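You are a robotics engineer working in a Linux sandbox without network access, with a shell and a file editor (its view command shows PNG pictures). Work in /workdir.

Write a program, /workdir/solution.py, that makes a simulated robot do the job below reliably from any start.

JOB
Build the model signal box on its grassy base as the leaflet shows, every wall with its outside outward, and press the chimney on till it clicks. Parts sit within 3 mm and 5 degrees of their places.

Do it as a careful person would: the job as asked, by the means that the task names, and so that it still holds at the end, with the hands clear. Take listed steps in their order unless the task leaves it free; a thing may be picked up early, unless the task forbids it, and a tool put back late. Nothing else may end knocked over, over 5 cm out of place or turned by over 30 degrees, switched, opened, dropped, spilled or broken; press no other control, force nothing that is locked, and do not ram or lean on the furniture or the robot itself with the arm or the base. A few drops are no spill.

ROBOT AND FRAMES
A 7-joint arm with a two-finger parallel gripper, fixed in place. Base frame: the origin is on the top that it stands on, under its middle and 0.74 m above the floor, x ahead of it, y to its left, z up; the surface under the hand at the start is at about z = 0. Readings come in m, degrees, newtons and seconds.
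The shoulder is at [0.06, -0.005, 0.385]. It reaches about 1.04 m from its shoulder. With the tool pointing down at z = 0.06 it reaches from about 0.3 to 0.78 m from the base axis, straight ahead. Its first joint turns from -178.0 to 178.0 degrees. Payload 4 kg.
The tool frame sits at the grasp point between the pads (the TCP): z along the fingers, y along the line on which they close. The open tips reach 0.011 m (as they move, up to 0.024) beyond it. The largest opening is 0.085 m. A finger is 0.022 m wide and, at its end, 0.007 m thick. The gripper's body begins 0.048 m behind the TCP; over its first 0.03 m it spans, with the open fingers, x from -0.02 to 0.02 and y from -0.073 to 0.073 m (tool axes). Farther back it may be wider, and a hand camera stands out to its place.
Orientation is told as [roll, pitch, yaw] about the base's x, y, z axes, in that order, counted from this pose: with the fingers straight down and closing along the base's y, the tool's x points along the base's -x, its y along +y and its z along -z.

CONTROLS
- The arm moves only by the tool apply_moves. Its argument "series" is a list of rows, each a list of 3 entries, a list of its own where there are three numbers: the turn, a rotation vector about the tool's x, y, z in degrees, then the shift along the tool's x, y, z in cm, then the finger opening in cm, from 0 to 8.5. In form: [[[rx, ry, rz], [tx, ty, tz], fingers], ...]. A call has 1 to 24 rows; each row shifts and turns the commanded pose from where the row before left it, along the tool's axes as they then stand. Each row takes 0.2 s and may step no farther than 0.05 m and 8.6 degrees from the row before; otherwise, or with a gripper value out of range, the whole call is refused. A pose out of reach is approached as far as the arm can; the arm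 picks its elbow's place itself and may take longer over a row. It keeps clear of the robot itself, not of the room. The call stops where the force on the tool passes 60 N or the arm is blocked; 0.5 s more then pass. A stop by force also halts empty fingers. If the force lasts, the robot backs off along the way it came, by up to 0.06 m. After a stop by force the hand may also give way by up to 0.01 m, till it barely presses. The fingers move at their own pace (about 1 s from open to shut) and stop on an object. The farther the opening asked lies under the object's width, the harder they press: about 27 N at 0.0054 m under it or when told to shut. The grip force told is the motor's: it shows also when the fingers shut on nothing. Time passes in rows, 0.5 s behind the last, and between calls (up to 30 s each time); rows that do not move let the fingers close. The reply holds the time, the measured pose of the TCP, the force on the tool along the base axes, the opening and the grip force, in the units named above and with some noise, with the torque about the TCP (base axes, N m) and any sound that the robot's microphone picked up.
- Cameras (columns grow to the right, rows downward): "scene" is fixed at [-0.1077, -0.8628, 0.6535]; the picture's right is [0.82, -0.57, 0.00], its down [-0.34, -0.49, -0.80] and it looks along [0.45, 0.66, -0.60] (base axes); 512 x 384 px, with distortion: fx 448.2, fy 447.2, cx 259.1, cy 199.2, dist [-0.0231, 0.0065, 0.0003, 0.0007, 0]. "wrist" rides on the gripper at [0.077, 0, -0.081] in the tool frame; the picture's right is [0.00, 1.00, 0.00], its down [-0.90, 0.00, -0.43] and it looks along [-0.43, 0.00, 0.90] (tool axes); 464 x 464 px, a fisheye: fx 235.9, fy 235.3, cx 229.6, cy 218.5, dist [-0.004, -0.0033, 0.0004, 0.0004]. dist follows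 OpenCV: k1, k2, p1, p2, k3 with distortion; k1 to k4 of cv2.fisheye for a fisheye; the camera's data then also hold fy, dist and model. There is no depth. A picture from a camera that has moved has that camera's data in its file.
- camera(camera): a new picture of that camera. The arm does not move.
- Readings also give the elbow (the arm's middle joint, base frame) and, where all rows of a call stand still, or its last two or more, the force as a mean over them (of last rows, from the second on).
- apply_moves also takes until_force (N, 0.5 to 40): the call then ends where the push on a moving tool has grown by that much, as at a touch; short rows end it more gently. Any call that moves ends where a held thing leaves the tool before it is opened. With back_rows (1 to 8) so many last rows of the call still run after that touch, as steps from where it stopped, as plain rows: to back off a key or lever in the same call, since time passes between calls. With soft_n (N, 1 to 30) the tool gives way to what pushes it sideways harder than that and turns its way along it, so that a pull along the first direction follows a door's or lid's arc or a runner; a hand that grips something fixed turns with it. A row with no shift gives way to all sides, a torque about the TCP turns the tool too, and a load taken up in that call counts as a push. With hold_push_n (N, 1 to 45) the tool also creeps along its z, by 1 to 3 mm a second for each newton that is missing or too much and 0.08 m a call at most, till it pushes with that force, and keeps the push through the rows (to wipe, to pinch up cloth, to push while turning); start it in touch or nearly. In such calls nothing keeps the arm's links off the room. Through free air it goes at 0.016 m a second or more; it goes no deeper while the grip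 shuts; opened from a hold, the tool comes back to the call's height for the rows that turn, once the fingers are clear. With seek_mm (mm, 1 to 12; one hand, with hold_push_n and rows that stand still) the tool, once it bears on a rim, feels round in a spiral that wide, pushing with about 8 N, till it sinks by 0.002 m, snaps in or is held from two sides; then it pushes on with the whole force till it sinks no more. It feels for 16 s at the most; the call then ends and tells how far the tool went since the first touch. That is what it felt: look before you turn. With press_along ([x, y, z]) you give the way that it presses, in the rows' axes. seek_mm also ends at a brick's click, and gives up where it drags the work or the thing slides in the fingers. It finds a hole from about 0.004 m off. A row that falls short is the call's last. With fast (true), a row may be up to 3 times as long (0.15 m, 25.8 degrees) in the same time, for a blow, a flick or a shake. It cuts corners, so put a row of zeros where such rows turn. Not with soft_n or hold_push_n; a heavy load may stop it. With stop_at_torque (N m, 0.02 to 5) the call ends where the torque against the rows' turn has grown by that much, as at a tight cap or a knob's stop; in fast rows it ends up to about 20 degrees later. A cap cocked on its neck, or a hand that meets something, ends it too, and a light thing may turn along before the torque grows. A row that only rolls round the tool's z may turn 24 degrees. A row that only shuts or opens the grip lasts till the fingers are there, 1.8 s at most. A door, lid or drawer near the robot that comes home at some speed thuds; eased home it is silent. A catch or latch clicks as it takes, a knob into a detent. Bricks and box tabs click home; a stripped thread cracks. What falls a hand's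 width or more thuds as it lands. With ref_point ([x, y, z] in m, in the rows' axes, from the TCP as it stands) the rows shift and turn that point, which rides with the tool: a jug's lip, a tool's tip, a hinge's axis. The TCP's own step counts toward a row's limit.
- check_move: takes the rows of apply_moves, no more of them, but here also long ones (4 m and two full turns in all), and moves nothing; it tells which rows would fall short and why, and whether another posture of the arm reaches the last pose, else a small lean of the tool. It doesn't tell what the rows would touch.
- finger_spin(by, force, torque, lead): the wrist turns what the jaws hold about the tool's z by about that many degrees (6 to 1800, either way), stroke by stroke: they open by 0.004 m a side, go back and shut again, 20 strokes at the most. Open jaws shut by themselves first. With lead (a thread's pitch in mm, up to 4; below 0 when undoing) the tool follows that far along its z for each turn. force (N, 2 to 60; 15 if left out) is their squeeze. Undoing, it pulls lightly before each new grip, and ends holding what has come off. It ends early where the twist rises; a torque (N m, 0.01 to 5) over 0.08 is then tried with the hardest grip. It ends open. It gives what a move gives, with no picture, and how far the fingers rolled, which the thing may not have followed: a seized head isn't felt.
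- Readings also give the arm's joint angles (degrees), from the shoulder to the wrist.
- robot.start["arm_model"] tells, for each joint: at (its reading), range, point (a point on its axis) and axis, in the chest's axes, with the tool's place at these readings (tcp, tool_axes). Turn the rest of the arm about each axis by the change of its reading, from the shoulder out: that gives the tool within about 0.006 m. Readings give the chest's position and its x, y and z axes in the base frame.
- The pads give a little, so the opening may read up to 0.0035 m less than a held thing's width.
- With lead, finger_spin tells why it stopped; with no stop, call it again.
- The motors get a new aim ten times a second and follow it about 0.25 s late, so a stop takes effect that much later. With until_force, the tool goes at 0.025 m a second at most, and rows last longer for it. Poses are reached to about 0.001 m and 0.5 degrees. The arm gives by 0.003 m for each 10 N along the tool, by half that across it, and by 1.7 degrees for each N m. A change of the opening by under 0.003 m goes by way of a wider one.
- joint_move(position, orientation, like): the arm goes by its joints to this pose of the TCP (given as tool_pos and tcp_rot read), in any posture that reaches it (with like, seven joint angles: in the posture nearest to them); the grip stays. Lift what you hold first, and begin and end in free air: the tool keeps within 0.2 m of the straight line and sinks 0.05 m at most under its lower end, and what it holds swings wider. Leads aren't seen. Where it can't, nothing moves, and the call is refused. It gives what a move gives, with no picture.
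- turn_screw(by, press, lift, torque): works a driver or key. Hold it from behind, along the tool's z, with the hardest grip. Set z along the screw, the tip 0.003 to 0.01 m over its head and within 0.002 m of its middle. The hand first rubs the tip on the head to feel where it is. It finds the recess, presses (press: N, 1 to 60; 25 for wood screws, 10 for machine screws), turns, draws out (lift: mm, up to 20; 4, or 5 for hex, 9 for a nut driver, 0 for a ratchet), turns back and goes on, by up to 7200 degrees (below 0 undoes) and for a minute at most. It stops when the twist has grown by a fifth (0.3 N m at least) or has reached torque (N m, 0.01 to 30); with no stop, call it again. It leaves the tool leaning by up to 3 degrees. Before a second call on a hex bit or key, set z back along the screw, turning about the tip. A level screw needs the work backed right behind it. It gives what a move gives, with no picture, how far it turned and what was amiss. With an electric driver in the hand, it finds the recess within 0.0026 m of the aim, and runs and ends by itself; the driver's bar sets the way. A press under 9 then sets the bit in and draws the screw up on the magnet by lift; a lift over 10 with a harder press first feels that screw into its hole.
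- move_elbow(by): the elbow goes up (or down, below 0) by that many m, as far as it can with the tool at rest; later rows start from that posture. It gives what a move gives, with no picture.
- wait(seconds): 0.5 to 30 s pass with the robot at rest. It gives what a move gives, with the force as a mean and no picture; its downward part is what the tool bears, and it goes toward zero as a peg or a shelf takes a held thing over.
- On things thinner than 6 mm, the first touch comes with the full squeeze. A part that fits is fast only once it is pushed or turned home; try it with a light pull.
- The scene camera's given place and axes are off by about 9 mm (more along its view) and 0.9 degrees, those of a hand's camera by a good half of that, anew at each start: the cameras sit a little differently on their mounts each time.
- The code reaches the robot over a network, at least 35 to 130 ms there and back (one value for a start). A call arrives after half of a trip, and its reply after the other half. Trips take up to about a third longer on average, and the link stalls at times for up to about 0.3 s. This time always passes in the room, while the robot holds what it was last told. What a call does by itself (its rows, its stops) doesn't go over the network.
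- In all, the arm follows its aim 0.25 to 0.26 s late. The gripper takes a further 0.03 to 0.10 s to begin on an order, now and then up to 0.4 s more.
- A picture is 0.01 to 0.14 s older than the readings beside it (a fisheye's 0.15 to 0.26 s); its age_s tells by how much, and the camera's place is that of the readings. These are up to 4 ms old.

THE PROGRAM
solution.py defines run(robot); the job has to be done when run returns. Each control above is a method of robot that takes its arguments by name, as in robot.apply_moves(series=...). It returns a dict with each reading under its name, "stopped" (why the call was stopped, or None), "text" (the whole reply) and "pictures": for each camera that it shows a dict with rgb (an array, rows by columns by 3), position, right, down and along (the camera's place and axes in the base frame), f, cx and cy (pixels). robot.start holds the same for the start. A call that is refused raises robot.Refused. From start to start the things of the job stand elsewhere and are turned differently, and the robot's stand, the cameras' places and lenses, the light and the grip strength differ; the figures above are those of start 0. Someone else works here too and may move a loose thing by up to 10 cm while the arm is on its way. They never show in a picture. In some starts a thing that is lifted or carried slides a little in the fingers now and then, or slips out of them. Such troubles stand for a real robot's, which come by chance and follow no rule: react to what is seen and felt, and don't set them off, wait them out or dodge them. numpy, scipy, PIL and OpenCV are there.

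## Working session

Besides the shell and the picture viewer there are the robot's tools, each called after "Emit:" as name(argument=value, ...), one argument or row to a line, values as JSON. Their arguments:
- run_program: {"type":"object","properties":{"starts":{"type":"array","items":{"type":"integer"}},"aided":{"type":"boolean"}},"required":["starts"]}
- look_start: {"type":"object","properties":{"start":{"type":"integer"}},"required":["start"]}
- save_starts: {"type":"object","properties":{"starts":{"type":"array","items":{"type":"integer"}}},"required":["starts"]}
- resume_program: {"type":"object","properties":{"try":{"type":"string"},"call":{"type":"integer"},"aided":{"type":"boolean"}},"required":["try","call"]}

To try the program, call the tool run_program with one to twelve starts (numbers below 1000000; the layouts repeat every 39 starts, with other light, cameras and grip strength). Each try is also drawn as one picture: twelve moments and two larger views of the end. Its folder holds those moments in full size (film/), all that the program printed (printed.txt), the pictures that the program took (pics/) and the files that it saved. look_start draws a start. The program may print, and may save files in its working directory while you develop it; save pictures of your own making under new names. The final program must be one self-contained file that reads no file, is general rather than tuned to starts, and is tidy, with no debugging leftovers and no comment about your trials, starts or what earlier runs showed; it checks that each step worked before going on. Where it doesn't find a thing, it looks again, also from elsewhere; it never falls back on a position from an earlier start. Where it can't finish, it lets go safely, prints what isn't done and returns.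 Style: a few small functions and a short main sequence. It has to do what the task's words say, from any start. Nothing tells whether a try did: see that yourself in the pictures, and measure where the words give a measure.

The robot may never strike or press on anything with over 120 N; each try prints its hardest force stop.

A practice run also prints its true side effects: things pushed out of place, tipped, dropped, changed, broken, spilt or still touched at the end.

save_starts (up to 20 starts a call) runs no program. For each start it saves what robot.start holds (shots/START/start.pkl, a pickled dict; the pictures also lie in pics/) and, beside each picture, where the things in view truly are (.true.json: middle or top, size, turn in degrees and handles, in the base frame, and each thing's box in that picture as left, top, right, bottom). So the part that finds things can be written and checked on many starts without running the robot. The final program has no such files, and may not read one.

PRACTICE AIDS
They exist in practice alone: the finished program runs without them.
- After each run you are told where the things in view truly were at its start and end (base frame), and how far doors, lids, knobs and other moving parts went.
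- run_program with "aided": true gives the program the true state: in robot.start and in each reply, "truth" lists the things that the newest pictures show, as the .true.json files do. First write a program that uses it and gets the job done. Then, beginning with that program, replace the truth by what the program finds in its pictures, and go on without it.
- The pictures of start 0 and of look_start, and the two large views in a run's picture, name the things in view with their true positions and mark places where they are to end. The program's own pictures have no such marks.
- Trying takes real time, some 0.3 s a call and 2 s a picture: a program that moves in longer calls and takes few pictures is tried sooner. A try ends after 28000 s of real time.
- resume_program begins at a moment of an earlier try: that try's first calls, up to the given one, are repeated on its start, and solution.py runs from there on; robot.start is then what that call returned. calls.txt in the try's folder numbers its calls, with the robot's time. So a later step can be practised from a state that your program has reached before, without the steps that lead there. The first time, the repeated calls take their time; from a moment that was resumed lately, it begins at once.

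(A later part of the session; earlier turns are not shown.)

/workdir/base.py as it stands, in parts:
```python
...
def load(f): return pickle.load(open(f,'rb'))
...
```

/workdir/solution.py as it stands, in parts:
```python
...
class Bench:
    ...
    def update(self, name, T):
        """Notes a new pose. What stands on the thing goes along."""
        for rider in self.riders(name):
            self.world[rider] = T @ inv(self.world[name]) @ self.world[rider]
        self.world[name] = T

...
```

Emit:
run_program(
  starts=[336,293,240,248,251,255,263,265,267,261,253,244],
  aided=false,
)

```text
start 336: the program ran to its end; ended at 1442 s after 776 calls; force stops 0; side effects: none; picture: runs/035_start336/film.png
truly, at the start (base frame, m): grassy kit base middle [0.329, -0.119, 0.04], turned 85.0 degrees; windowed long brick wall middle [0.311, 0.236, 0.034], turned -90.0 degrees; plain long brick wall middle [0.363, 0.236, 0.034], turned -90.0 degrees; plain short brick wall middle [0.311, 0.1, 0.034], turned -90.0 degrees; brick door wall middle [0.363, 0.1, 0.034], turned -90.0 degrees; long glazed wall middle [0.207, 0.236, 0.031], turned -90.0 degrees; long boarded wall middle [0.259, 0.236, 0.031], turned -90.0 degrees; boarded door wall middle [0.207, 0.1, 0.031], turned -90.0 degrees; short glazed wall middle [0.259, 0.1, 0.031], turned -90.0 degrees; locking frame middle [0.123, -0.452, 0.017], turned -170.0 degrees; cabin floor middle [0.252, -0.37, 0.041], turned -90.0 degrees; lever frame middle [0.474, -0.621, 0.014], turned 85.0 degrees; round stove middle [0.474, -0.516, 0.008], turned 90.0 degrees; slate roof middle [0.381, -0.391, 0.03], turned 87.0 degrees; brick staircase middle [0.024, -0.567, 0.031], turned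 29.0 degrees; brick chimney middle [0.59, -0.431, 0.018], turned -19.0 degrees
truly, at the end (base frame, m): grassy kit base middle [0.329, -0.119, 0.04], turned 85.0 degrees; plain long brick wall middle [0.291, -0.08, 0.046], turned -95.0 degrees; plain short brick wall middle [0.326, -0.149, 0.046], turned -5.0 degrees; long boarded wall middle [0.29, -0.079, 0.105], turned -95.0 degrees; boarded door wall middle [0.326, -0.149, 0.105], turned -5.0 degrees; cabin floor middle [0.331, -0.084, 0.102], turned 85.0 degrees; slate roof middle [0.333, -0.084, 0.148], turned 85.0 degrees; brick staircase middle [0.31, -0.194, 0.049], turned 85.0 degrees; brick chimney middle [0.305, -0.039, 0.167], turned 84.0 degrees; signal box leaflet middle [0.57, -0.12, 0.133], turned -90.0 degrees; slotted wall board middle [0.286, 0.18, 0.008], turned -90.0 degrees

start 293: the program ran to its end; ended at 1233 s after 688 calls; force stops 0; side effects: none; picture: runs/035_start293/film.png
truly, at the start (base frame, m): grassy kit base middle [0.287, -0.067, 0.04], turned -79.0 degrees; windowed long brick wall middle [0.261, 0.286, 0.034], turned -90.0 degrees; plain long brick wall middle [0.313, 0.286, 0.034], turned -90.0 degrees; plain short brick wall middle [0.261, 0.15, 0.034], turned -90.0 degrees; brick door wall middle [0.313, 0.15, 0.034], turned -90.0 degrees; long glazed wall middle [0.157, 0.286, 0.031], turned -90.0 degrees; long boarded wall middle [0.209, 0.286, 0.031], turned -90.0 degrees; boarded door wall middle [0.157, 0.15, 0.031], turned -90.0 degrees; short glazed wall middle [0.209, 0.15, 0.031], turned -90.0 degrees; locking frame middle [0.049, -0.442, 0.013], turned 25.0 degrees; cabin floor middle [0.014, -0.309, 0.028], turned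 102.0 degrees; lever frame middle [0.368, -0.34, 0.02], turned -133.0 degrees; round stove middle [0.283, -0.559, 0.018], turned 96.0 degrees; slate roof middle [0.408, -0.457, 0.03], turned -6.0 degrees; brick staircase middle [0.187, -0.325, 0.037], turned -141.0 degrees; brick chimney middle [0.117, -0.336, 0.024], turned -153.0 degrees
truly, at the end (base frame, m): grassy kit base middle [0.287, -0.067, 0.04], turned -79.0 degrees; windowed long brick wall middle [0.252, -0.11, 0.046], turned -79.0 degrees; brick door wall middle [0.306, -0.166, 0.046], turned 11.0 degrees; long glazed wall middle [0.253, -0.111, 0.105], turned -80.0 degrees; short glazed wall middle [0.306, -0.167, 0.105], turned 11.0 degrees; cabin floor middle [0.294, -0.103, 0.102], turned -79.0 degrees; slate roof middle [0.294, -0.103, 0.148], turned -80.0 degrees; brick staircase middle [0.284, 0.01, 0.049], turned -79.0 degrees; brick chimney middle [0.333, -0.139, 0.167], turned -170.0 degrees; signal box leaflet middle [0.52, -0.07, 0.133], turned -90.0 degrees; fittings board middle [0.25, -0.365, 0.007], turned -90.0 degrees

start 240: the program ran to its end; ended at 1290 s after 739 calls; force stops 0; side effects: none; picture: runs/035_start240/film.png
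truly, at the start (base frame, m): grassy kit base middle [0.328, -0.126, 0.04], turned 82.0 degrees; windowed long brick wall middle [0.306, 0.235, 0.034], turned -88.0 degrees; plain long brick wall middle [0.358, 0.237, 0.034], turned -88.0 degrees; plain short brick wall middle [0.311, 0.099, 0.034], turned -88.0 degrees; brick door wall middle [0.363, 0.101, 0.034], turned -88.0 degrees; long glazed wall middle [0.203, 0.232, 0.031], turned -88.0 degrees; long boarded wall middle [0.254, 0.233, 0.031], turned -88.0 degrees; boarded door wall middle [0.207, 0.096, 0.031], turned -88.0 degrees; short glazed wall middle [0.259, 0.097, 0.031], turned -88.0 degrees; locking frame middle [0.131, -0.381, 0.017], turned 134.0 degrees; cabin floor middle [0.252, -0.37, 0.041], turned -90.0 degrees; lever frame middle [0.398, -0.564, 0.017], turned -115.0 degrees; round stove middle [0.464, -0.519, 0.018], turned -115.0 degrees; slate roof middle [0.393, -0.375, 0.03], turned -90.0 degrees; brick staircase middle [0.254, -0.519, 0.037], turned -47.0 degrees; brick chimney middle [0.255, -0.637, 0.018], turned 154.0 degrees
truly, at the end (base frame, m): grassy kit base middle [0.328, -0.126, 0.04], turned 82.0 degrees; plain long brick wall middle [0.291, -0.085, 0.046], turned -98.0 degrees; plain short brick wall middle [0.324, -0.155, 0.046], turned -8.0 degrees; long boarded wall middle [0.291, -0.085, 0.105], turned -97.0 degrees; boarded door wall middle [0.324, -0.155, 0.105], turned -7.0 degrees; cabin floor middle [0.333, -0.09, 0.102], turned 83.0 degrees; slate roof middle [0.332, -0.09, 0.148], turned 83.0 degrees; brick staircase middle [0.306, -0.201, 0.049], turned 82.0 degrees; brick chimney middle [0.305, -0.044, 0.167], turned -97.0 degrees; signal box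 leaflet middle [0.57, -0.12, 0.133], turned -90.0 degrees; slotted wall board middle [0.283, 0.178, 0.008], turned -88.0 degrees

start 248: the program ran to its end; ended at 1275 s after 692 calls; force stops 0; side effects: none; picture: runs/035_start248/film.png
truly, at the start (base frame, m): grassy kit base middle [0.278, -0.17, 0.04], turned 92.0 degrees; windowed long brick wall middle [0.311, 0.186, 0.034], turned -90.0 degrees; plain long brick wall middle [0.363, 0.186, 0.034], turned -90.0 degrees; plain short brick wall middle [0.311, 0.05, 0.034], turned -90.0 degrees; brick door wall middle [0.363, 0.05, 0.034], turned -90.0 degrees; long glazed wall middle [0.207, 0.186, 0.031], turned -90.0 degrees; long boarded wall middle [0.259, 0.186, 0.031], turned -90.0 degrees; boarded door wall middle [0.207, 0.05, 0.031], turned -90.0 degrees; short glazed wall middle [0.259, 0.05, 0.031], turned -90.0 degrees; locking frame middle [0.071, -0.499, 0.013], turned 27.0 degrees; cabin floor middle [0.223, -0.465, 0.041], turned -32.0 degrees; lever frame middle [0.25, -0.66, 0.014], turned -33.0 degrees; round stove middle [0.487, -0.638, 0.018], turned -89.0 degrees; slate roof middle [0.432, -0.521, 0.03], turned -79.0 degrees; brick staircase middle [0.139, -0.356, 0.037], turned -1.0 degrees; brick chimney middle [0.091, -0.563, 0.018], turned 10.0 degrees
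truly, at the end (base frame, m): grassy kit base middle [0.278, -0.17, 0.04], turned 92.0 degrees; plain long brick wall middle [0.235, -0.136, 0.046], turned -87.0 degrees; plain short brick wall middle [0.279, -0.2, 0.046], turned 2.0 degrees; brick door wall middle [0.274, -0.07, 0.046], turned -178.0 degrees; long boarded wall middle [0.235, -0.137, 0.105], turned -87.0 degrees; boarded door wall middle [0.279, -0.199, 0.105], turned 3.0 degrees; cabin floor middle [0.276, -0.134, 0.102], turned 93.0 degrees; slate roof middle [0.276, -0.135, 0.148], turned 93.0 degrees; brick staircase middle [0.269, -0.247, 0.049], turned 92.0 degrees; brick chimney middle [0.242, -0.094, 0.167], turned 92.0 degrees; slotted wall board middle [0.285, 0.13, 0.008], turned -90.0 degrees; signal box leaflet middle [0.536, -0.085, 0.133], turned -91.0 degrees

start 251: the program ran to its end; ended at 1144 s after 643 calls; force stops 0; side effects: none; picture: runs/035_start251/film.png
truly, at the start (base frame, m): grassy kit base middle [0.295, 0.08, 0.04], turned -90.0 degrees; windowed long brick wall middle [0.311, 0.436, 0.034], turned -90.0 degrees; plain long brick wall middle [0.363, 0.436, 0.034], turned -90.0 degrees; plain short brick wall middle [0.311, 0.3, 0.034], turned -90.0 degrees; brick door wall middle [0.363, 0.3, 0.034], turned -90.0 degrees; long glazed wall middle [0.207, 0.436, 0.031], turned -90.0 degrees; long boarded wall middle [0.259, 0.436, 0.031], turned -90.0 degrees; boarded door wall middle [0.207, 0.3, 0.031], turned -90.0 degrees; short glazed wall middle [0.259, 0.3, 0.031], turned -90.0 degrees; locking frame middle [0.164, -0.227, 0.019], turned 47.0 degrees; cabin floor middle [0.306, -0.175, 0.04], turned -34.0 degrees;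 lever frame middle [0.137, -0.097, 0.019], turned 30.0 degrees; round stove middle [0.423, -0.078, 0.018], turned -70.0 degrees; slate roof middle [0.534, -0.293, 0.024], turned 89.0 degrees; brick staircase middle [0.413, 0.006, 0.031], turned 85.0 degrees; brick chimney middle [0.359, -0.41, 0.018], turned -140.0 degrees
truly, at the end (base frame, m): grassy kit base middle [0.295, 0.08, 0.04], turned -90.0 degrees; windowed long brick wall middle [0.253, 0.043, 0.046], turned -90.0 degrees; plain long brick wall middle [0.337, 0.044, 0.046], turned 90.0 degrees; plain short brick wall middle [0.295, 0.108, 0.046], turned -180.0 degrees; long glazed wall middle [0.254, 0.045, 0.105], turned -90.0 degrees; boarded door wall middle [0.295, 0.11, 0.105], turned 180.0 degrees; cabin floor middle [0.295, 0.044, 0.102], turned -90.0 degrees; slate roof middle [0.296, 0.045, 0.148], turned -90.0 degrees; brick staircase middle [0.307, 0.157, 0.049], turned -90.0 degrees; brick chimney middle [0.328, 0.003, 0.167], turned -90.0 degrees; signal box leaflet middle [0.57, 0.08, 0.133], turned -90.0 degrees; fittings board middle [0.288, -0.226, 0.007], turned -94.0 degrees

start 255: the program ran to its end; ended at 1160 s after 643 calls; force stops 0; side effects: none; picture: runs/035_start255/film.png
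truly, at the start (base frame, m): grassy kit base middle [0.276, -0.125, 0.04], turned 92.0 degrees; windowed long brick wall middle [0.311, 0.236, 0.034], turned -90.0 degrees; plain long brick wall middle [0.363, 0.236, 0.034], turned -90.0 degrees; plain short brick wall middle [0.311, 0.1, 0.034], turned -90.0 degrees; brick door wall middle [0.363, 0.1, 0.034], turned -90.0 degrees; long glazed wall middle [0.207, 0.236, 0.031], turned -90.0 degrees; long boarded wall middle [0.259, 0.236, 0.031], turned -90.0 degrees; boarded door wall middle [0.207, 0.1, 0.031], turned -90.0 degrees; short glazed wall middle [0.259, 0.1, 0.031], turned -90.0 degrees; locking frame middle [0.075, -0.467, 0.013], turned -97.0 degrees; cabin floor middle [0.252, -0.37, 0.041], turned -90.0 degrees; lever frame middle [0.497, -0.396, 0.014], turned -97.0 degrees; round stove middle [0.407, -0.645, 0.018], turned -165.0 degrees; slate roof middle [0.393, -0.375, 0.03], turned -90.0 degrees; brick staircase middle [0.21, -0.581, 0.031], turned 159.0 degrees; brick chimney middle [0.467, -0.507, 0.018], turned 145.0 degrees
truly, at the end (base frame, m): grassy kit base middle [0.277, -0.125, 0.04], turned 92.0 degrees; plain long brick wall middle [0.234, -0.091, 0.046], turned -88.0 degrees; plain short brick wall middle [0.278, -0.154, 0.046], turned 2.0 degrees; long boarded wall middle [0.233, -0.092, 0.105], turned -88.0 degrees; boarded door wall middle [0.277, -0.155, 0.105], turned 2.0 degrees; cabin floor middle [0.275, -0.089, 0.102], turned 92.0 degrees; slate roof middle [0.275, -0.09, 0.148], turned 92.0 degrees; brick staircase middle [0.268, -0.202, 0.049], turned 92.0 degrees; brick chimney middle [0.242, -0.049, 0.167], turned -178.0 degrees; slotted wall board middle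 [0.285, 0.18, 0.008], turned -90.0 degrees; signal box leaflet middle [0.57, -0.12, 0.133], turned -90.0 degrees

start 263: the program ran to its end; ended at 1292 s after 736 calls; force stops 0; side effects: none; picture: runs/035_start263/film.png
truly, at the start (base frame, m): grassy kit base middle [0.295, 0.08, 0.04], turned -90.0 degrees; windowed long brick wall middle [0.311, 0.436, 0.034], turned -90.0 degrees; plain long brick wall middle [0.363, 0.436, 0.034], turned -90.0 degrees; plain short brick wall middle [0.311, 0.3, 0.034], turned -90.0 degrees; brick door wall middle [0.363, 0.3, 0.034], turned -90.0 degrees; long glazed wall middle [0.207, 0.436, 0.031], turned -90.0 degrees; long boarded wall middle [0.259, 0.436, 0.031], turned -90.0 degrees; boarded door wall middle [0.207, 0.3, 0.031], turned -90.0 degrees; short glazed wall middle [0.259, 0.3, 0.031], turned -90.0 degrees; locking frame middle [0.08, -0.241, 0.013], turned 29.0 degrees; cabin floor middle [0.227, -0.282, 0.037], turned -22.0 degrees; lever frame middle [0.369, -0.372, 0.007], turned -169.0 degrees; round stove middle [0.454, -0.314, 0.024], turned -26.0 degrees; slate roof middle [0.393, -0.175, 0.03], turned -90.0 degrees; brick staircase middle [0.425, 0.018, 0.031], turned -176.0 degrees; brick chimney middle [0.511, -0.23, 0.018], turned 144.0 degrees
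truly, at the end (base frame, m): grassy kit base middle [0.295, 0.08, 0.04], turned -90.0 degrees; windowed long brick wall middle [0.253, 0.044, 0.046], turned -90.0 degrees; plain long brick wall middle [0.337, 0.044, 0.046], turned 90.0 degrees; plain short brick wall middle [0.295, 0.109, 0.046], turned -180.0 degrees; long glazed wall middle [0.254, 0.045, 0.105], turned -90.0 degrees; boarded door wall middle [0.295, 0.11, 0.105], turned -180.0 degrees; cabin floor middle [0.296, 0.045, 0.102], turned -90.0 degrees; slate roof middle [0.297, 0.045, 0.148], turned -89.0 degrees; brick staircase middle [0.306, 0.158, 0.049], turned -90.0 degrees; brick chimney middle [0.329, 0.003, 0.167], turned -180.0 degrees; signal box leaflet middle [0.57, 0.08, 0.133], turned -90.0 degrees; fittings board middle [0.3, -0.215, 0.007], turned -90.0 degrees

start 265: the program ran to its end; ended at 1260 s after 666 calls; force stops 0; side effects: none; picture: runs/035_start265/film.png
truly, at the start (base frame, m): grassy kit base middle [0.296, 0.091, 0.04], turned 19.0 degrees; windowed long brick wall middle [0.311, 0.436, 0.034], turned -90.0 degrees; plain long brick wall middle [0.363, 0.436, 0.034], turned -90.0 degrees; plain short brick wall middle [0.311, 0.3, 0.034], turned -90.0 degrees; brick door wall middle [0.363, 0.3, 0.034], turned -90.0 degrees; long glazed wall middle [0.207, 0.436, 0.031], turned -90.0 degrees; long boarded wall middle [0.259, 0.436, 0.031], turned -90.0 degrees; boarded door wall middle [0.207, 0.3, 0.031], turned -90.0 degrees; short glazed wall middle [0.259, 0.3, 0.031], turned -90.0 degrees; locking frame middle [0.264, -0.372, 0.009], turned -16.0 degrees; cabin floor middle [0.252, -0.17, 0.041], turned -90.0 degrees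; lever frame middle [0.469, -0.321, 0.018], turned 24.0 degrees; round stove middle [0.497, -0.195, 0.018], turned -29.0 degrees; slate roof middle [0.393, -0.175, 0.03], turned -90.0 degrees; brick staircase middle [0.139, -0.27, 0.037], turned 2.0 degrees; brick chimney middle [0.151, -0.219, 0.024], turned 89.0 degrees
truly, at the end (base frame, m): grassy kit base middle [0.296, 0.091, 0.04], turned 19.0 degrees; windowed long brick wall middle [0.343, 0.063, 0.046], turned 19.0 degrees; plain long brick wall middle [0.316, 0.142, 0.046], turned -161.0 degrees; plain short brick wall middle [0.268, 0.081, 0.046], turned -71.0 degrees; long glazed wall middle [0.344, 0.063, 0.105], turned 19.0 degrees; boarded door wall middle [0.268, 0.081, 0.105], turned -71.0 degrees; cabin floor middle [0.329, 0.103, 0.102], turned 19.0 degrees; slate roof middle [0.329, 0.103, 0.148], turned 19.0 degrees; brick staircase middle [0.22, 0.076, 0.049], turned 19.0 degrees; brick chimney middle [0.358, 0.147, 0.167], turned -160.0 degrees; signal box leaflet middle [0.57, 0.08, 0.133], turned -90.0 degrees; slotted wall board middle [0.285, 0.38, 0.008], turned -90.0 degrees

start 267: the program ran to its end; ended at 1098 s after 639 calls; force stops 0; side effects: none; picture: runs/035_start267/film.png
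truly, at the start (base frame, m): grassy kit base middle [0.308, 0.076, 0.04], turned -90.0 degrees; windowed long brick wall middle [0.311, 0.436, 0.034], turned -90.0 degrees; plain long brick wall middle [0.363, 0.436, 0.034], turned -90.0 degrees; plain short brick wall middle [0.311, 0.3, 0.034], turned -90.0 degrees; brick door wall middle [0.363, 0.3, 0.034], turned -90.0 degrees; long glazed wall middle [0.207, 0.436, 0.031], turned -90.0 degrees; long boarded wall middle [0.259, 0.436, 0.031], turned -90.0 degrees; boarded door wall middle [0.207, 0.3, 0.031], turned -90.0 degrees; short glazed wall middle [0.259, 0.3, 0.031], turned -90.0 degrees; locking frame middle [0.285, -0.33, 0.019], turned -154.0 degrees; cabin floor middle [0.252, -0.17, 0.041], turned -90.0 degrees; lever frame middle [0.332, -0.438, 0.014], turned 113.0 degrees; round stove middle [0.416, -0.131, 0.024], turned 178.0 degrees; slate roof middle [0.412, -0.219, 0.03], turned 1.0 degrees; brick staircase middle [0.067, -0.223, 0.031], turned 5.0 degrees; brick chimney middle [0.12, -0.331, 0.008], turned -27.0 degrees
truly, at the end (base frame, m): grassy kit base middle [0.308, 0.076, 0.04], turned -90.0 degrees; windowed long brick wall middle [0.266, 0.041, 0.046], turned -89.0 degrees; plain long brick wall middle [0.35, 0.041, 0.046], turned 90.0 degrees; brick door wall middle [0.309, -0.025, 0.046], turned 0.0 degrees; long glazed wall middle [0.267, 0.04, 0.105], turned -90.0 degrees; short glazed wall middle [0.309, -0.025, 0.105], turned 0.0 degrees; cabin floor middle [0.309, 0.04, 0.102], turned -90.0 degrees; slate roof middle [0.31, 0.04, 0.148], turned -90.0 degrees; brick staircase middle [0.319, 0.153, 0.049], turned -90.0 degrees; brick chimney middle [0.342, -0.003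, 0.167], turned 180.0 degrees; signal box leaflet middle [0.57, 0.08, 0.133], turned -90.0 degrees; fittings board middle [0.3, -0.215, 0.007], turned -90.0 degrees

start 261: the program ran to its end; ended at 1259 s after 698 calls; force stops 0; side effects: none; picture: runs/035_start261/film.png
truly, at the start (base frame, m): grassy kit base middle [0.321, 0.178, 0.04], turned -80.0 degrees; windowed long brick wall middle [0.311, 0.536, 0.034], turned -90.0 degrees; plain long brick wall middle [0.363, 0.536, 0.034], turned -90.0 degrees; plain short brick wall middle [0.311, 0.4, 0.034], turned -90.0 degrees; brick door wall middle [0.363, 0.4, 0.034], turned -90.0 degrees; long glazed wall middle [0.207, 0.536, 0.031], turned -90.0 degrees; long boarded wall middle [0.259, 0.536, 0.031], turned -90.0 degrees; boarded door wall middle [0.207, 0.4, 0.031], turned -90.0 degrees; short glazed wall middle [0.259, 0.4, 0.031], turned -90.0 degrees; locking frame middle [0.523, -0.278, 0.013], turned 19.0 degrees; cabin floor middle [0.252, -0.07, 0.041], turned -90.0 degrees; round stove middle [0.485, -0.075, 0.018], turned -89.0 degrees; slate roof middle [0.393, -0.075, 0.03], turned -90.0 degrees; brick staircase middle [0.174, -0.283, 0.011], turned -7.0 degrees; brick chimney middle [0.396, -0.277, 0.018], turned -107.0 degrees; signal box leaflet middle [0.57, 0.18, 0.133], turned -90.0 degrees
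truly, at the end (base frame, m): grassy kit base middle [0.322, 0.178, 0.04], turned -80.0 degrees; windowed long brick wall middle [0.286, 0.135, 0.046], turned -80.0 degrees; plain short brick wall middle [0.317, 0.206, 0.046], turned -170.0 degrees; brick door wall middle [0.339, 0.078, 0.046], turned 10.0 degrees; boarded door wall middle [0.317, 0.207, 0.105], turned -171.0 degrees; cabin floor middle [0.328, 0.142, 0.102], turned -81.0 degrees; slate roof middle [0.327, 0.143, 0.148], turned -81.0 degrees; brick staircase middle [0.32, 0.255, 0.049], turned -80.0 degrees; brick chimney middle [0.365, 0.107, 0.167], turned -81.0 degrees; signal box leaflet middle [0.57, 0.18, 0.133], turned -90.0 degrees; fittings board middle [0.3, -0.115, 0.007], turned -90.0 degrees

start 253: the program ran to its end; ended at 1245 s after 716 calls; force stops 0; side effects: none; picture: runs/035_start253/film.png
truly, at the start (base frame, m): grassy kit base middle [0.323, -0.108, 0.04], turned -94.0 degrees; windowed long brick wall middle [0.311, 0.236, 0.034], turned -90.0 degrees; plain long brick wall middle [0.363, 0.236, 0.034], turned -90.0 degrees; plain short brick wall middle [0.311, 0.1, 0.034], turned -90.0 degrees; brick door wall middle [0.363, 0.1, 0.034], turned -90.0 degrees; long glazed wall middle [0.207, 0.236, 0.031], turned -90.0 degrees; long boarded wall middle [0.259, 0.236, 0.031], turned -90.0 degrees; boarded door wall middle [0.207, 0.1, 0.031], turned -90.0 degrees; short glazed wall middle [0.259, 0.1, 0.031], turned -90.0 degrees; locking frame middle [0.178, -0.216, 0.013], turned -67.0 degrees; cabin floor middle [0.082, -0.347, 0.031], turned 81.0 degrees; lever frame middle [0.392, -0.617, 0.014], turned -6.0 degrees; round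 stove middle [0.248, -0.479, 0.024], turned 148.0 degrees; slate roof middle [0.389, -0.386, 0.03], turned -90.0 degrees; brick staircase middle [0.194, -0.081, 0.031], turned 79.0 degrees; brick chimney middle [0.417, -0.545, 0.024], turned -88.0 degrees
truly, at the end (base frame, m): grassy kit base middle [0.31, -0.149, 0.04], turned -94.0 degrees; windowed long brick wall middle [0.266, -0.182, 0.046], turned -94.0 degrees; plain long brick wall middle [0.349, -0.188, 0.046], turned 86.0 degrees; brick door wall middle [0.303, -0.25, 0.046], turned -4.0 degrees; long glazed wall middle [0.265, -0.182, 0.105], turned -94.0 degrees; short glazed wall middle [0.304, -0.251, 0.105], turned -4.0 degrees; cabin floor middle [0.308, -0.185, 0.102], turned -94.0 degrees; slate roof middle [0.307, -0.186, 0.148], turned -94.0 degrees; brick staircase middle [0.327, -0.074, 0.049], turned -94.0 degrees; brick chimney middle [0.336, -0.23, 0.167], turned -4.0 degrees; signal box leaflet middle [0.565, -0.068, 0.133], turned -90.0 degrees; fittings board middle [0.296, -0.425, 0.007], turned -90.0 degrees
base: the views of it disagree
stove: it has slipped

start 244: the program ran to its end; ended at 1059 s after 606 calls; force stops 0; side effects: none; picture: runs/035_start244/film.png
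truly, at the start (base frame, m): grassy kit base middle [0.324, -0.209, 0.04], turned -95.0 degrees; windowed long brick wall middle [0.311, 0.136, 0.034], turned -90.0 degrees; plain long brick wall middle [0.363, 0.136, 0.034], turned -90.0 degrees; plain short brick wall middle [0.311, 0.0, 0.034], turned -90.0 degrees; brick door wall middle [0.363, 0.0, 0.034], turned -90.0 degrees; long glazed wall middle [0.207, 0.136, 0.031], turned -90.0 degrees; long boarded wall middle [0.259, 0.136, 0.031], turned -90.0 degrees; boarded door wall middle [0.207, 0.0, 0.031], turned -90.0 degrees; short glazed wall middle [0.259, 0.0, 0.031], turned -90.0 degrees; locking frame middle [0.146, -0.444, 0.019], turned 139.0 degrees; cabin floor middle [0.252, -0.47, 0.041], turned -90.0 degrees; lever frame middle [0.246, -0.707, 0.014], turned -157.0 degrees; round stove middle [0.358, -0.64, 0.024], turned -148.0 degrees; slate roof middle [0.393, -0.475, 0.03], turned -90.0 degrees; brick staircase middle [0.091, -0.558, 0.031], turned -145.0 degrees; brick chimney middle [0.269, -0.572, 0.024], turned 83.0 degrees
truly, at the end (base frame, m): grassy kit base middle [0.324, -0.209, 0.04], turned -95.0 degrees; windowed long brick wall middle [0.279, -0.24, 0.046], turned -95.0 degrees; plain long brick wall middle [0.363, -0.248, 0.046], turned 85.0 degrees; brick door wall middle [0.315, -0.309, 0.046], turned -5.0 degrees; long glazed wall middle [0.28, -0.241, 0.105], turned -95.0 degrees; short glazed wall middle [0.315, -0.31, 0.105], turned -5.0 degrees; cabin floor middle [0.321, -0.245, 0.102], turned -95.0 degrees; slate roof middle [0.321, -0.245, 0.148], turned -95.0 degrees; brick staircase middle [0.342, -0.133, 0.049], turned -95.0 degrees; brick chimney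 middle [0.349, -0.29, 0.167], turned 175.0 degrees; signal box leaflet middle [0.57, -0.22, 0.133], turned -90.0 degrees; fittings board middle [0.3, -0.515, 0.007], turned -90.0 degrees
```

```bash
cd /workdir && md5sum solution.py final_035.py && python3 - <<'E'
import json
b=json.load(open('bases.json'))
b.update({"336":[329,-119,85],"293":[287,-67,-79],"240":[328,-126,82],"248":[278,-170,92],"251":[295,80,-90],"255":[277,-125,92],"263":[295,80,-90],"265":[296,91,19],"267":[308,76,-90],"261":[322,178,-80],"253":[310,-149,-94],"244":[324,-209,-95]})
json.dump(b,open('bases.json','w'))
E
wc -l verify.py verify4.py verify5.py; cat verify4.py; cat verify5.py
```

```text
043c49834ad7943cf45463e7ca1f8958  solution.py
043c49834ad7943cf45463e7ca1f8958  final_035.py
  42 verify.py
  22 verify4.py
  24 verify5.py
  88 total
from verify import *
def overlay(v,centre_shape,T,parts,others,n=380,pad=6):
    uv=v.project(moved(T,centre_shape.corners)); lo,hi=uv.min(0)-pad,uv.max(0)+pad; z=n/(hi-lo).max(); mid=(lo+hi)/2
    A=np.array([[z,0,n/2-z*mid[0]],[0,z,n/2-z*mid[1]]]); im=cv2.warpAffine(v.rgb,A,(n,n),flags=cv2.INTER_CUBIC)
    im=np.uint8(255*(im/255.)**.62); eye=v.camera[:3,3]
    for S,T in parts:
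        e=moved(inv(T),eye[None])[0]; P,tan,f,g=S.edges; up=S.planes[:,:3]@e+S.planes[:,3]>0
        P=moved(T,P[(up[f]!=up[g])|(up[f]&((S.planes[f,:3]*S.planes[g,:3]).sum(1)<0.88))])
        px=v.project(P); d=v.trace(px,others)[0]
        for u in px[d>norm(P-eye,axis=1)-1]@A[:,:2].T+A[:,2]:
            if np.abs(u).max()<5000: cv2.circle(im,tuple(np.round(u).astype(int)),0,(0,255,255),-1)
    return im
def row(run,s):
    d=pickle.load(open(f'/workdir/runs/ver_{run}_{s}.pkl','rb')); V={v.n:v for v in views_of(run,s)}; View.mount=d['mount']; W=d['W']; names=list(PLACES)
    at=lambda k:[V[n] for n,st in d['near'] if st==k]; th=lambda ns:[(SHAPES[k],W[k]) for k in ns]; out=[]
    for k,idx in ((6,0),(6,-1),(13,0),(13,-1)):
        v=at(k)[idx]
        out.append(label(overlay(v,SHAPES['floor'],W['floor']@pose((0,0,-56 if k==6 else 0)),th(names[:6] if k==6 else names[7:13]),th(['base']+names[:k])),f'{s} #{v.n} stage {k}'))
    return np.hstack(out)
if __name__=='__main__':
    R=[row(int(sys.argv[1]),int(s)) for s in sys.argv[2:]]
    for i in range(0,len(R),3): save(f'ver{i//3}',np.vstack(R[i:i+3]))
from verify import *
def ctx(run,s):
    d=pickle.load(open(f'/workdir/runs/ver_{run}_{s}.pkl','rb')); V={v.n:v for v in views_of(run,s)}; View.mount=d['mount']; return d,V,d['W']
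def plane(v,T,xs,ys,f,px=4):
    x,y=np.meshgrid(np.arange(*xs,1/px),np.arange(ys[1],ys[0],-1/px))
    return cv2.remap(v.rgb,np.float32(v.project(moved(T,np.stack(f(x,y),-1)))),None,cv2.INTER_CUBIC)
def best(d,V,W,n,stages):
    names=list(PLACES); sc=[]
    for k,st in d['near']:
        if st in stages:
            v=V[k]; m=edge_marks(v,SHAPES[n],W[n],[(SHAPES[o],W[o]) for o in ['base']+names[:st] if o!=n],2)
            sc.append((m[3].sum()/norm(v.camera[:3,3]-W[n][:3,3]),k,st))
    return max(sc)[1:]
if __name__=='__main__':
    run=int(sys.argv[1]); L=[];S=[]
    for s in map(int,sys.argv[2:]):
        d,V,W=ctx(run,s)
        k,st=best(d,V,W,'lever frame',range(10,13))
        im=plane(V[k],W['lever frame'],(-42,42),(-21,21),lambda x,y:(x,y,0*x+20),3); im=np.uint8(255*(im/255.)**.6)
        L.append(label(im,f'{s} #{k} stair side = left'))
        k,st=best(d,V,W,'staircase',range(10,16))
        S.append(label(crop(V[k],SHAPES['staircase'],W['staircase'],252),f'{s} #{k} st{st}'))
    pad=lambda A:A+[np.zeros_like(A[0])]*(12-len(A)); L,S=pad(L),pad(S)
    save('a',np.vstack([np.hstack(L[:6]),np.hstack(L[6:]),np.hstack(S[:6]),np.hstack(S[6:])]))
```

```bash
cd /workdir && cat verify.py
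```

```text
# offline check of a finished unaided try from its own wrist pictures
from lib import *
from multiprocessing import Pool
NOM=np.eye(4); NOM[:3,:3]=Rotation.from_matrix(np.c_[(0,1,0),(-.9018,0,-.4322),(-.4322,0,.9018)]).as_matrix(); NOM[:3,3]=(76.9,0,-81.6)
BASES=json.load(open('/workdir/bases.json'))
def views_of(run,s):
    out=[]
    for f in sorted(glob.glob(f'/workdir/runs/{run:03d}_start{s}/pics/*_wrist.json'),key=lambda f:int(os.path.basename(f).split('_')[0])):
        p=json.load(open(f)); p['rgb']=cv2.imread(f[:-4]+'png')[...,::-1].copy()
        C=np.eye(4); C[:3,:3]=Rotation.from_matrix(np.c_[p['right'],p['down'],p['along']]).as_matrix(); C[:3,3]=np.multiply(p['position'],1000)
        v=View(p,C@inv(NOM),30.); v.n=int(os.path.basename(f).split('_')[0]); out.append(v)
    return out
def one(a):
    run,s=a
    V=views_of(run,s); View.mount=NOM
    x,y,yaw=BASES[str(s)]; B=pose((x,y,0),z=yaw)@pose((35.7,0,0))
    st=[(SHAPES['stand'],np.eye(4))]
    B1,e=calibrate(SHAPES['base'],B,V[1:11],st)
    if e<.5:
        View.mount=NOM; f=search('base',V[1:7],st); B0,e=calibrate(SHAPES['base'],f.pose,V[1:11],st)
        if e<.5:
            View.mount=NOM; B1,e=calibrate(SHAPES['base'],B,V[11:21],st)
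        else: B1=B
    names=list(PLACES); W={'base':B1}
    for n in names: W[n]=place(W,n)
    c=B1[:3,3]+(0,0,70)
    near=[v for v in V[11:] if v.shows(v.project(c[None]))[0] and norm(v.camera[:3,3]-c)<330]
    # stage of each picture: the number of parts that are seen in place, in order
    stage=0; log_=[]
    for v in near:
        while stage<len(names):
            n=names[stage]; others=[(SHAPES[k],W[k]) for k in ['base']+names[:stage]]
            sg=sighting(*fit_edges(SHAPES[n],W[n],[v],others,(1,1,.2,.5,.2,.7)),evidence_near(n,W[n],[v],others))
            if sg.edges>.42 and sg.colours>.5: stage+=1
            break
        v.stage=stage
    pickle.dump(dict(W=W,mount=View.mount,near=[(v.n,v.stage) for v in near],e=e),open(f'/workdir/runs/ver_{run}_{s}.pkl','wb'))
    return s,round(e,2),np.round(apart(B,B1),1),' '.join(f'{v.n}:{v.stage}' for v in near)
if __name__=='__main__':
    run=int(sys.argv[1])
    with Pool(min(8,os.cpu_count())) as P:
        for r in P.imap(one,[(run,int(s)) for s in sys.argv[2:]]): print(*r)
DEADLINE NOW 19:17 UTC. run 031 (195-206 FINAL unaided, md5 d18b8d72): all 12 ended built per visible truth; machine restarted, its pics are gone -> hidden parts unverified
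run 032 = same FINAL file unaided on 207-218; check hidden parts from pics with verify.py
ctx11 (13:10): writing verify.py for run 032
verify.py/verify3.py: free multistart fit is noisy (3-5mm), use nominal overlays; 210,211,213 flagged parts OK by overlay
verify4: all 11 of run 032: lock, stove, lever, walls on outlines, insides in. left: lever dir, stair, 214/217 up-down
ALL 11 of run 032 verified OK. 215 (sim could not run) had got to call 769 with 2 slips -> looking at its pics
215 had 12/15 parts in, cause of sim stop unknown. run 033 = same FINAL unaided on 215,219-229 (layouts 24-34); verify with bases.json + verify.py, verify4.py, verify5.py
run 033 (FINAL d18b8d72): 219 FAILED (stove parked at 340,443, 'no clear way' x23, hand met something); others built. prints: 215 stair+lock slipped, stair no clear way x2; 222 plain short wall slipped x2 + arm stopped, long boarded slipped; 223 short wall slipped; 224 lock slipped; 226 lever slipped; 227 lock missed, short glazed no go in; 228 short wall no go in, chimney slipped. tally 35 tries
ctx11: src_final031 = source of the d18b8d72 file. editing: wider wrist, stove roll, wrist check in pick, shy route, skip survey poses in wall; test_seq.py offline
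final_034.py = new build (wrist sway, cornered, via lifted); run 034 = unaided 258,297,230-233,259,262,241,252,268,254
15:04 two-via detour added; final_034.py rebuilt a6536de4
run 034 (a6536de4): 10/12. FAIL 258 (allows() gave 25 rows -> fixed), 254 (base moved to 238,-72; long glazed wall endless stopovers). prints: 297 stove/262 lever/268 lock 'not where it was'; 230 boarded door wall slipped; 241 roof slipped. batch takes 62 min
```

```bash
cd /workdir; S="336 293 240 248 251 255 263 265 267 261 253 244"; ls -d runs/035_* | head -20; time python3 verify.py 35 $S | awk '{printf "%s %s %s %s %s ... ", $1,$2,$3,$4,$5; for(i=NF-2;i<=NF;i++) printf "%s ", $i; print ""}'
```

```text
runs/035_start240
runs/035_start244
runs/035_start248
runs/035_start251
runs/035_start253
runs/035_start255
runs/035_start261
runs/035_start263
runs/035_start265
runs/035_start267
runs/035_start293
runs/035_start336
336 0.72 [0.9 0.5] 68:0 ... 789:14 807:14 834:15 
293 0.72 [0.5 0.1] 40:0 ... 717:14 733:14 744:15 
240 0.68 [0.9 0.5] 58:0 ... 789:15 792:15 795:15 
248 0.73 [0.5 0.2] 40:0 ... 739:14 742:15 745:15 
251 0.76 [0.5 0. ] ... 661:14 678:14 694:15 
255 0.77 [0.5 0.1] 55:0 ... 664:14 681:14 695:15 
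263 0.74 [0.5 0. ] ... 752:14 770:14 790:15 
265 0.72 [0.7 0.2] 59:0 ... 712:15 715:15 718:15 
267 0.76 [0.5 0.3] 93:0 ... 654:14 675:14 691:15 
261 0.72 [0.5 0.1] 95:0 ... 746:15 750:15 753:15 
253 0.71 [0.6 0.3] 66:0 ... 734:14 751:14 770:15 
244 0.73 [0.4 0.1] 59:0 ... 613:14 632:14 656:15 
real	1m48.338s
user	3m7.376s
sys	0m11.349s
```

```bash
cd /workdir && S="336 293 240 248 251 255 263 265 267 261 253 244"; time python3 verify4.py 35 $S; time python3 verify5.py 35 $S; ls -la pics/ver?.png pics/a.png
```

```text
-rw-r--r-- 1 agent agent 1252542 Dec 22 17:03 pics/a.png
-rw-r--r-- 1 agent agent 2291942 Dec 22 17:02 pics/ver0.png
-rw-r--r-- 1 agent agent 2285768 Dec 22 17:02 pics/ver1.png
-rw-r--r-- 1 agent agent 2323273 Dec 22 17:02 pics/ver2.png
-rw-r--r-- 1 agent agent 2315555 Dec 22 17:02 pics/ver3.png
real	0m13.839s
user	0m13.458s
sys	0m0.346s

real	0m15.807s
user	0m15.351s
sys	0m0.416s
```

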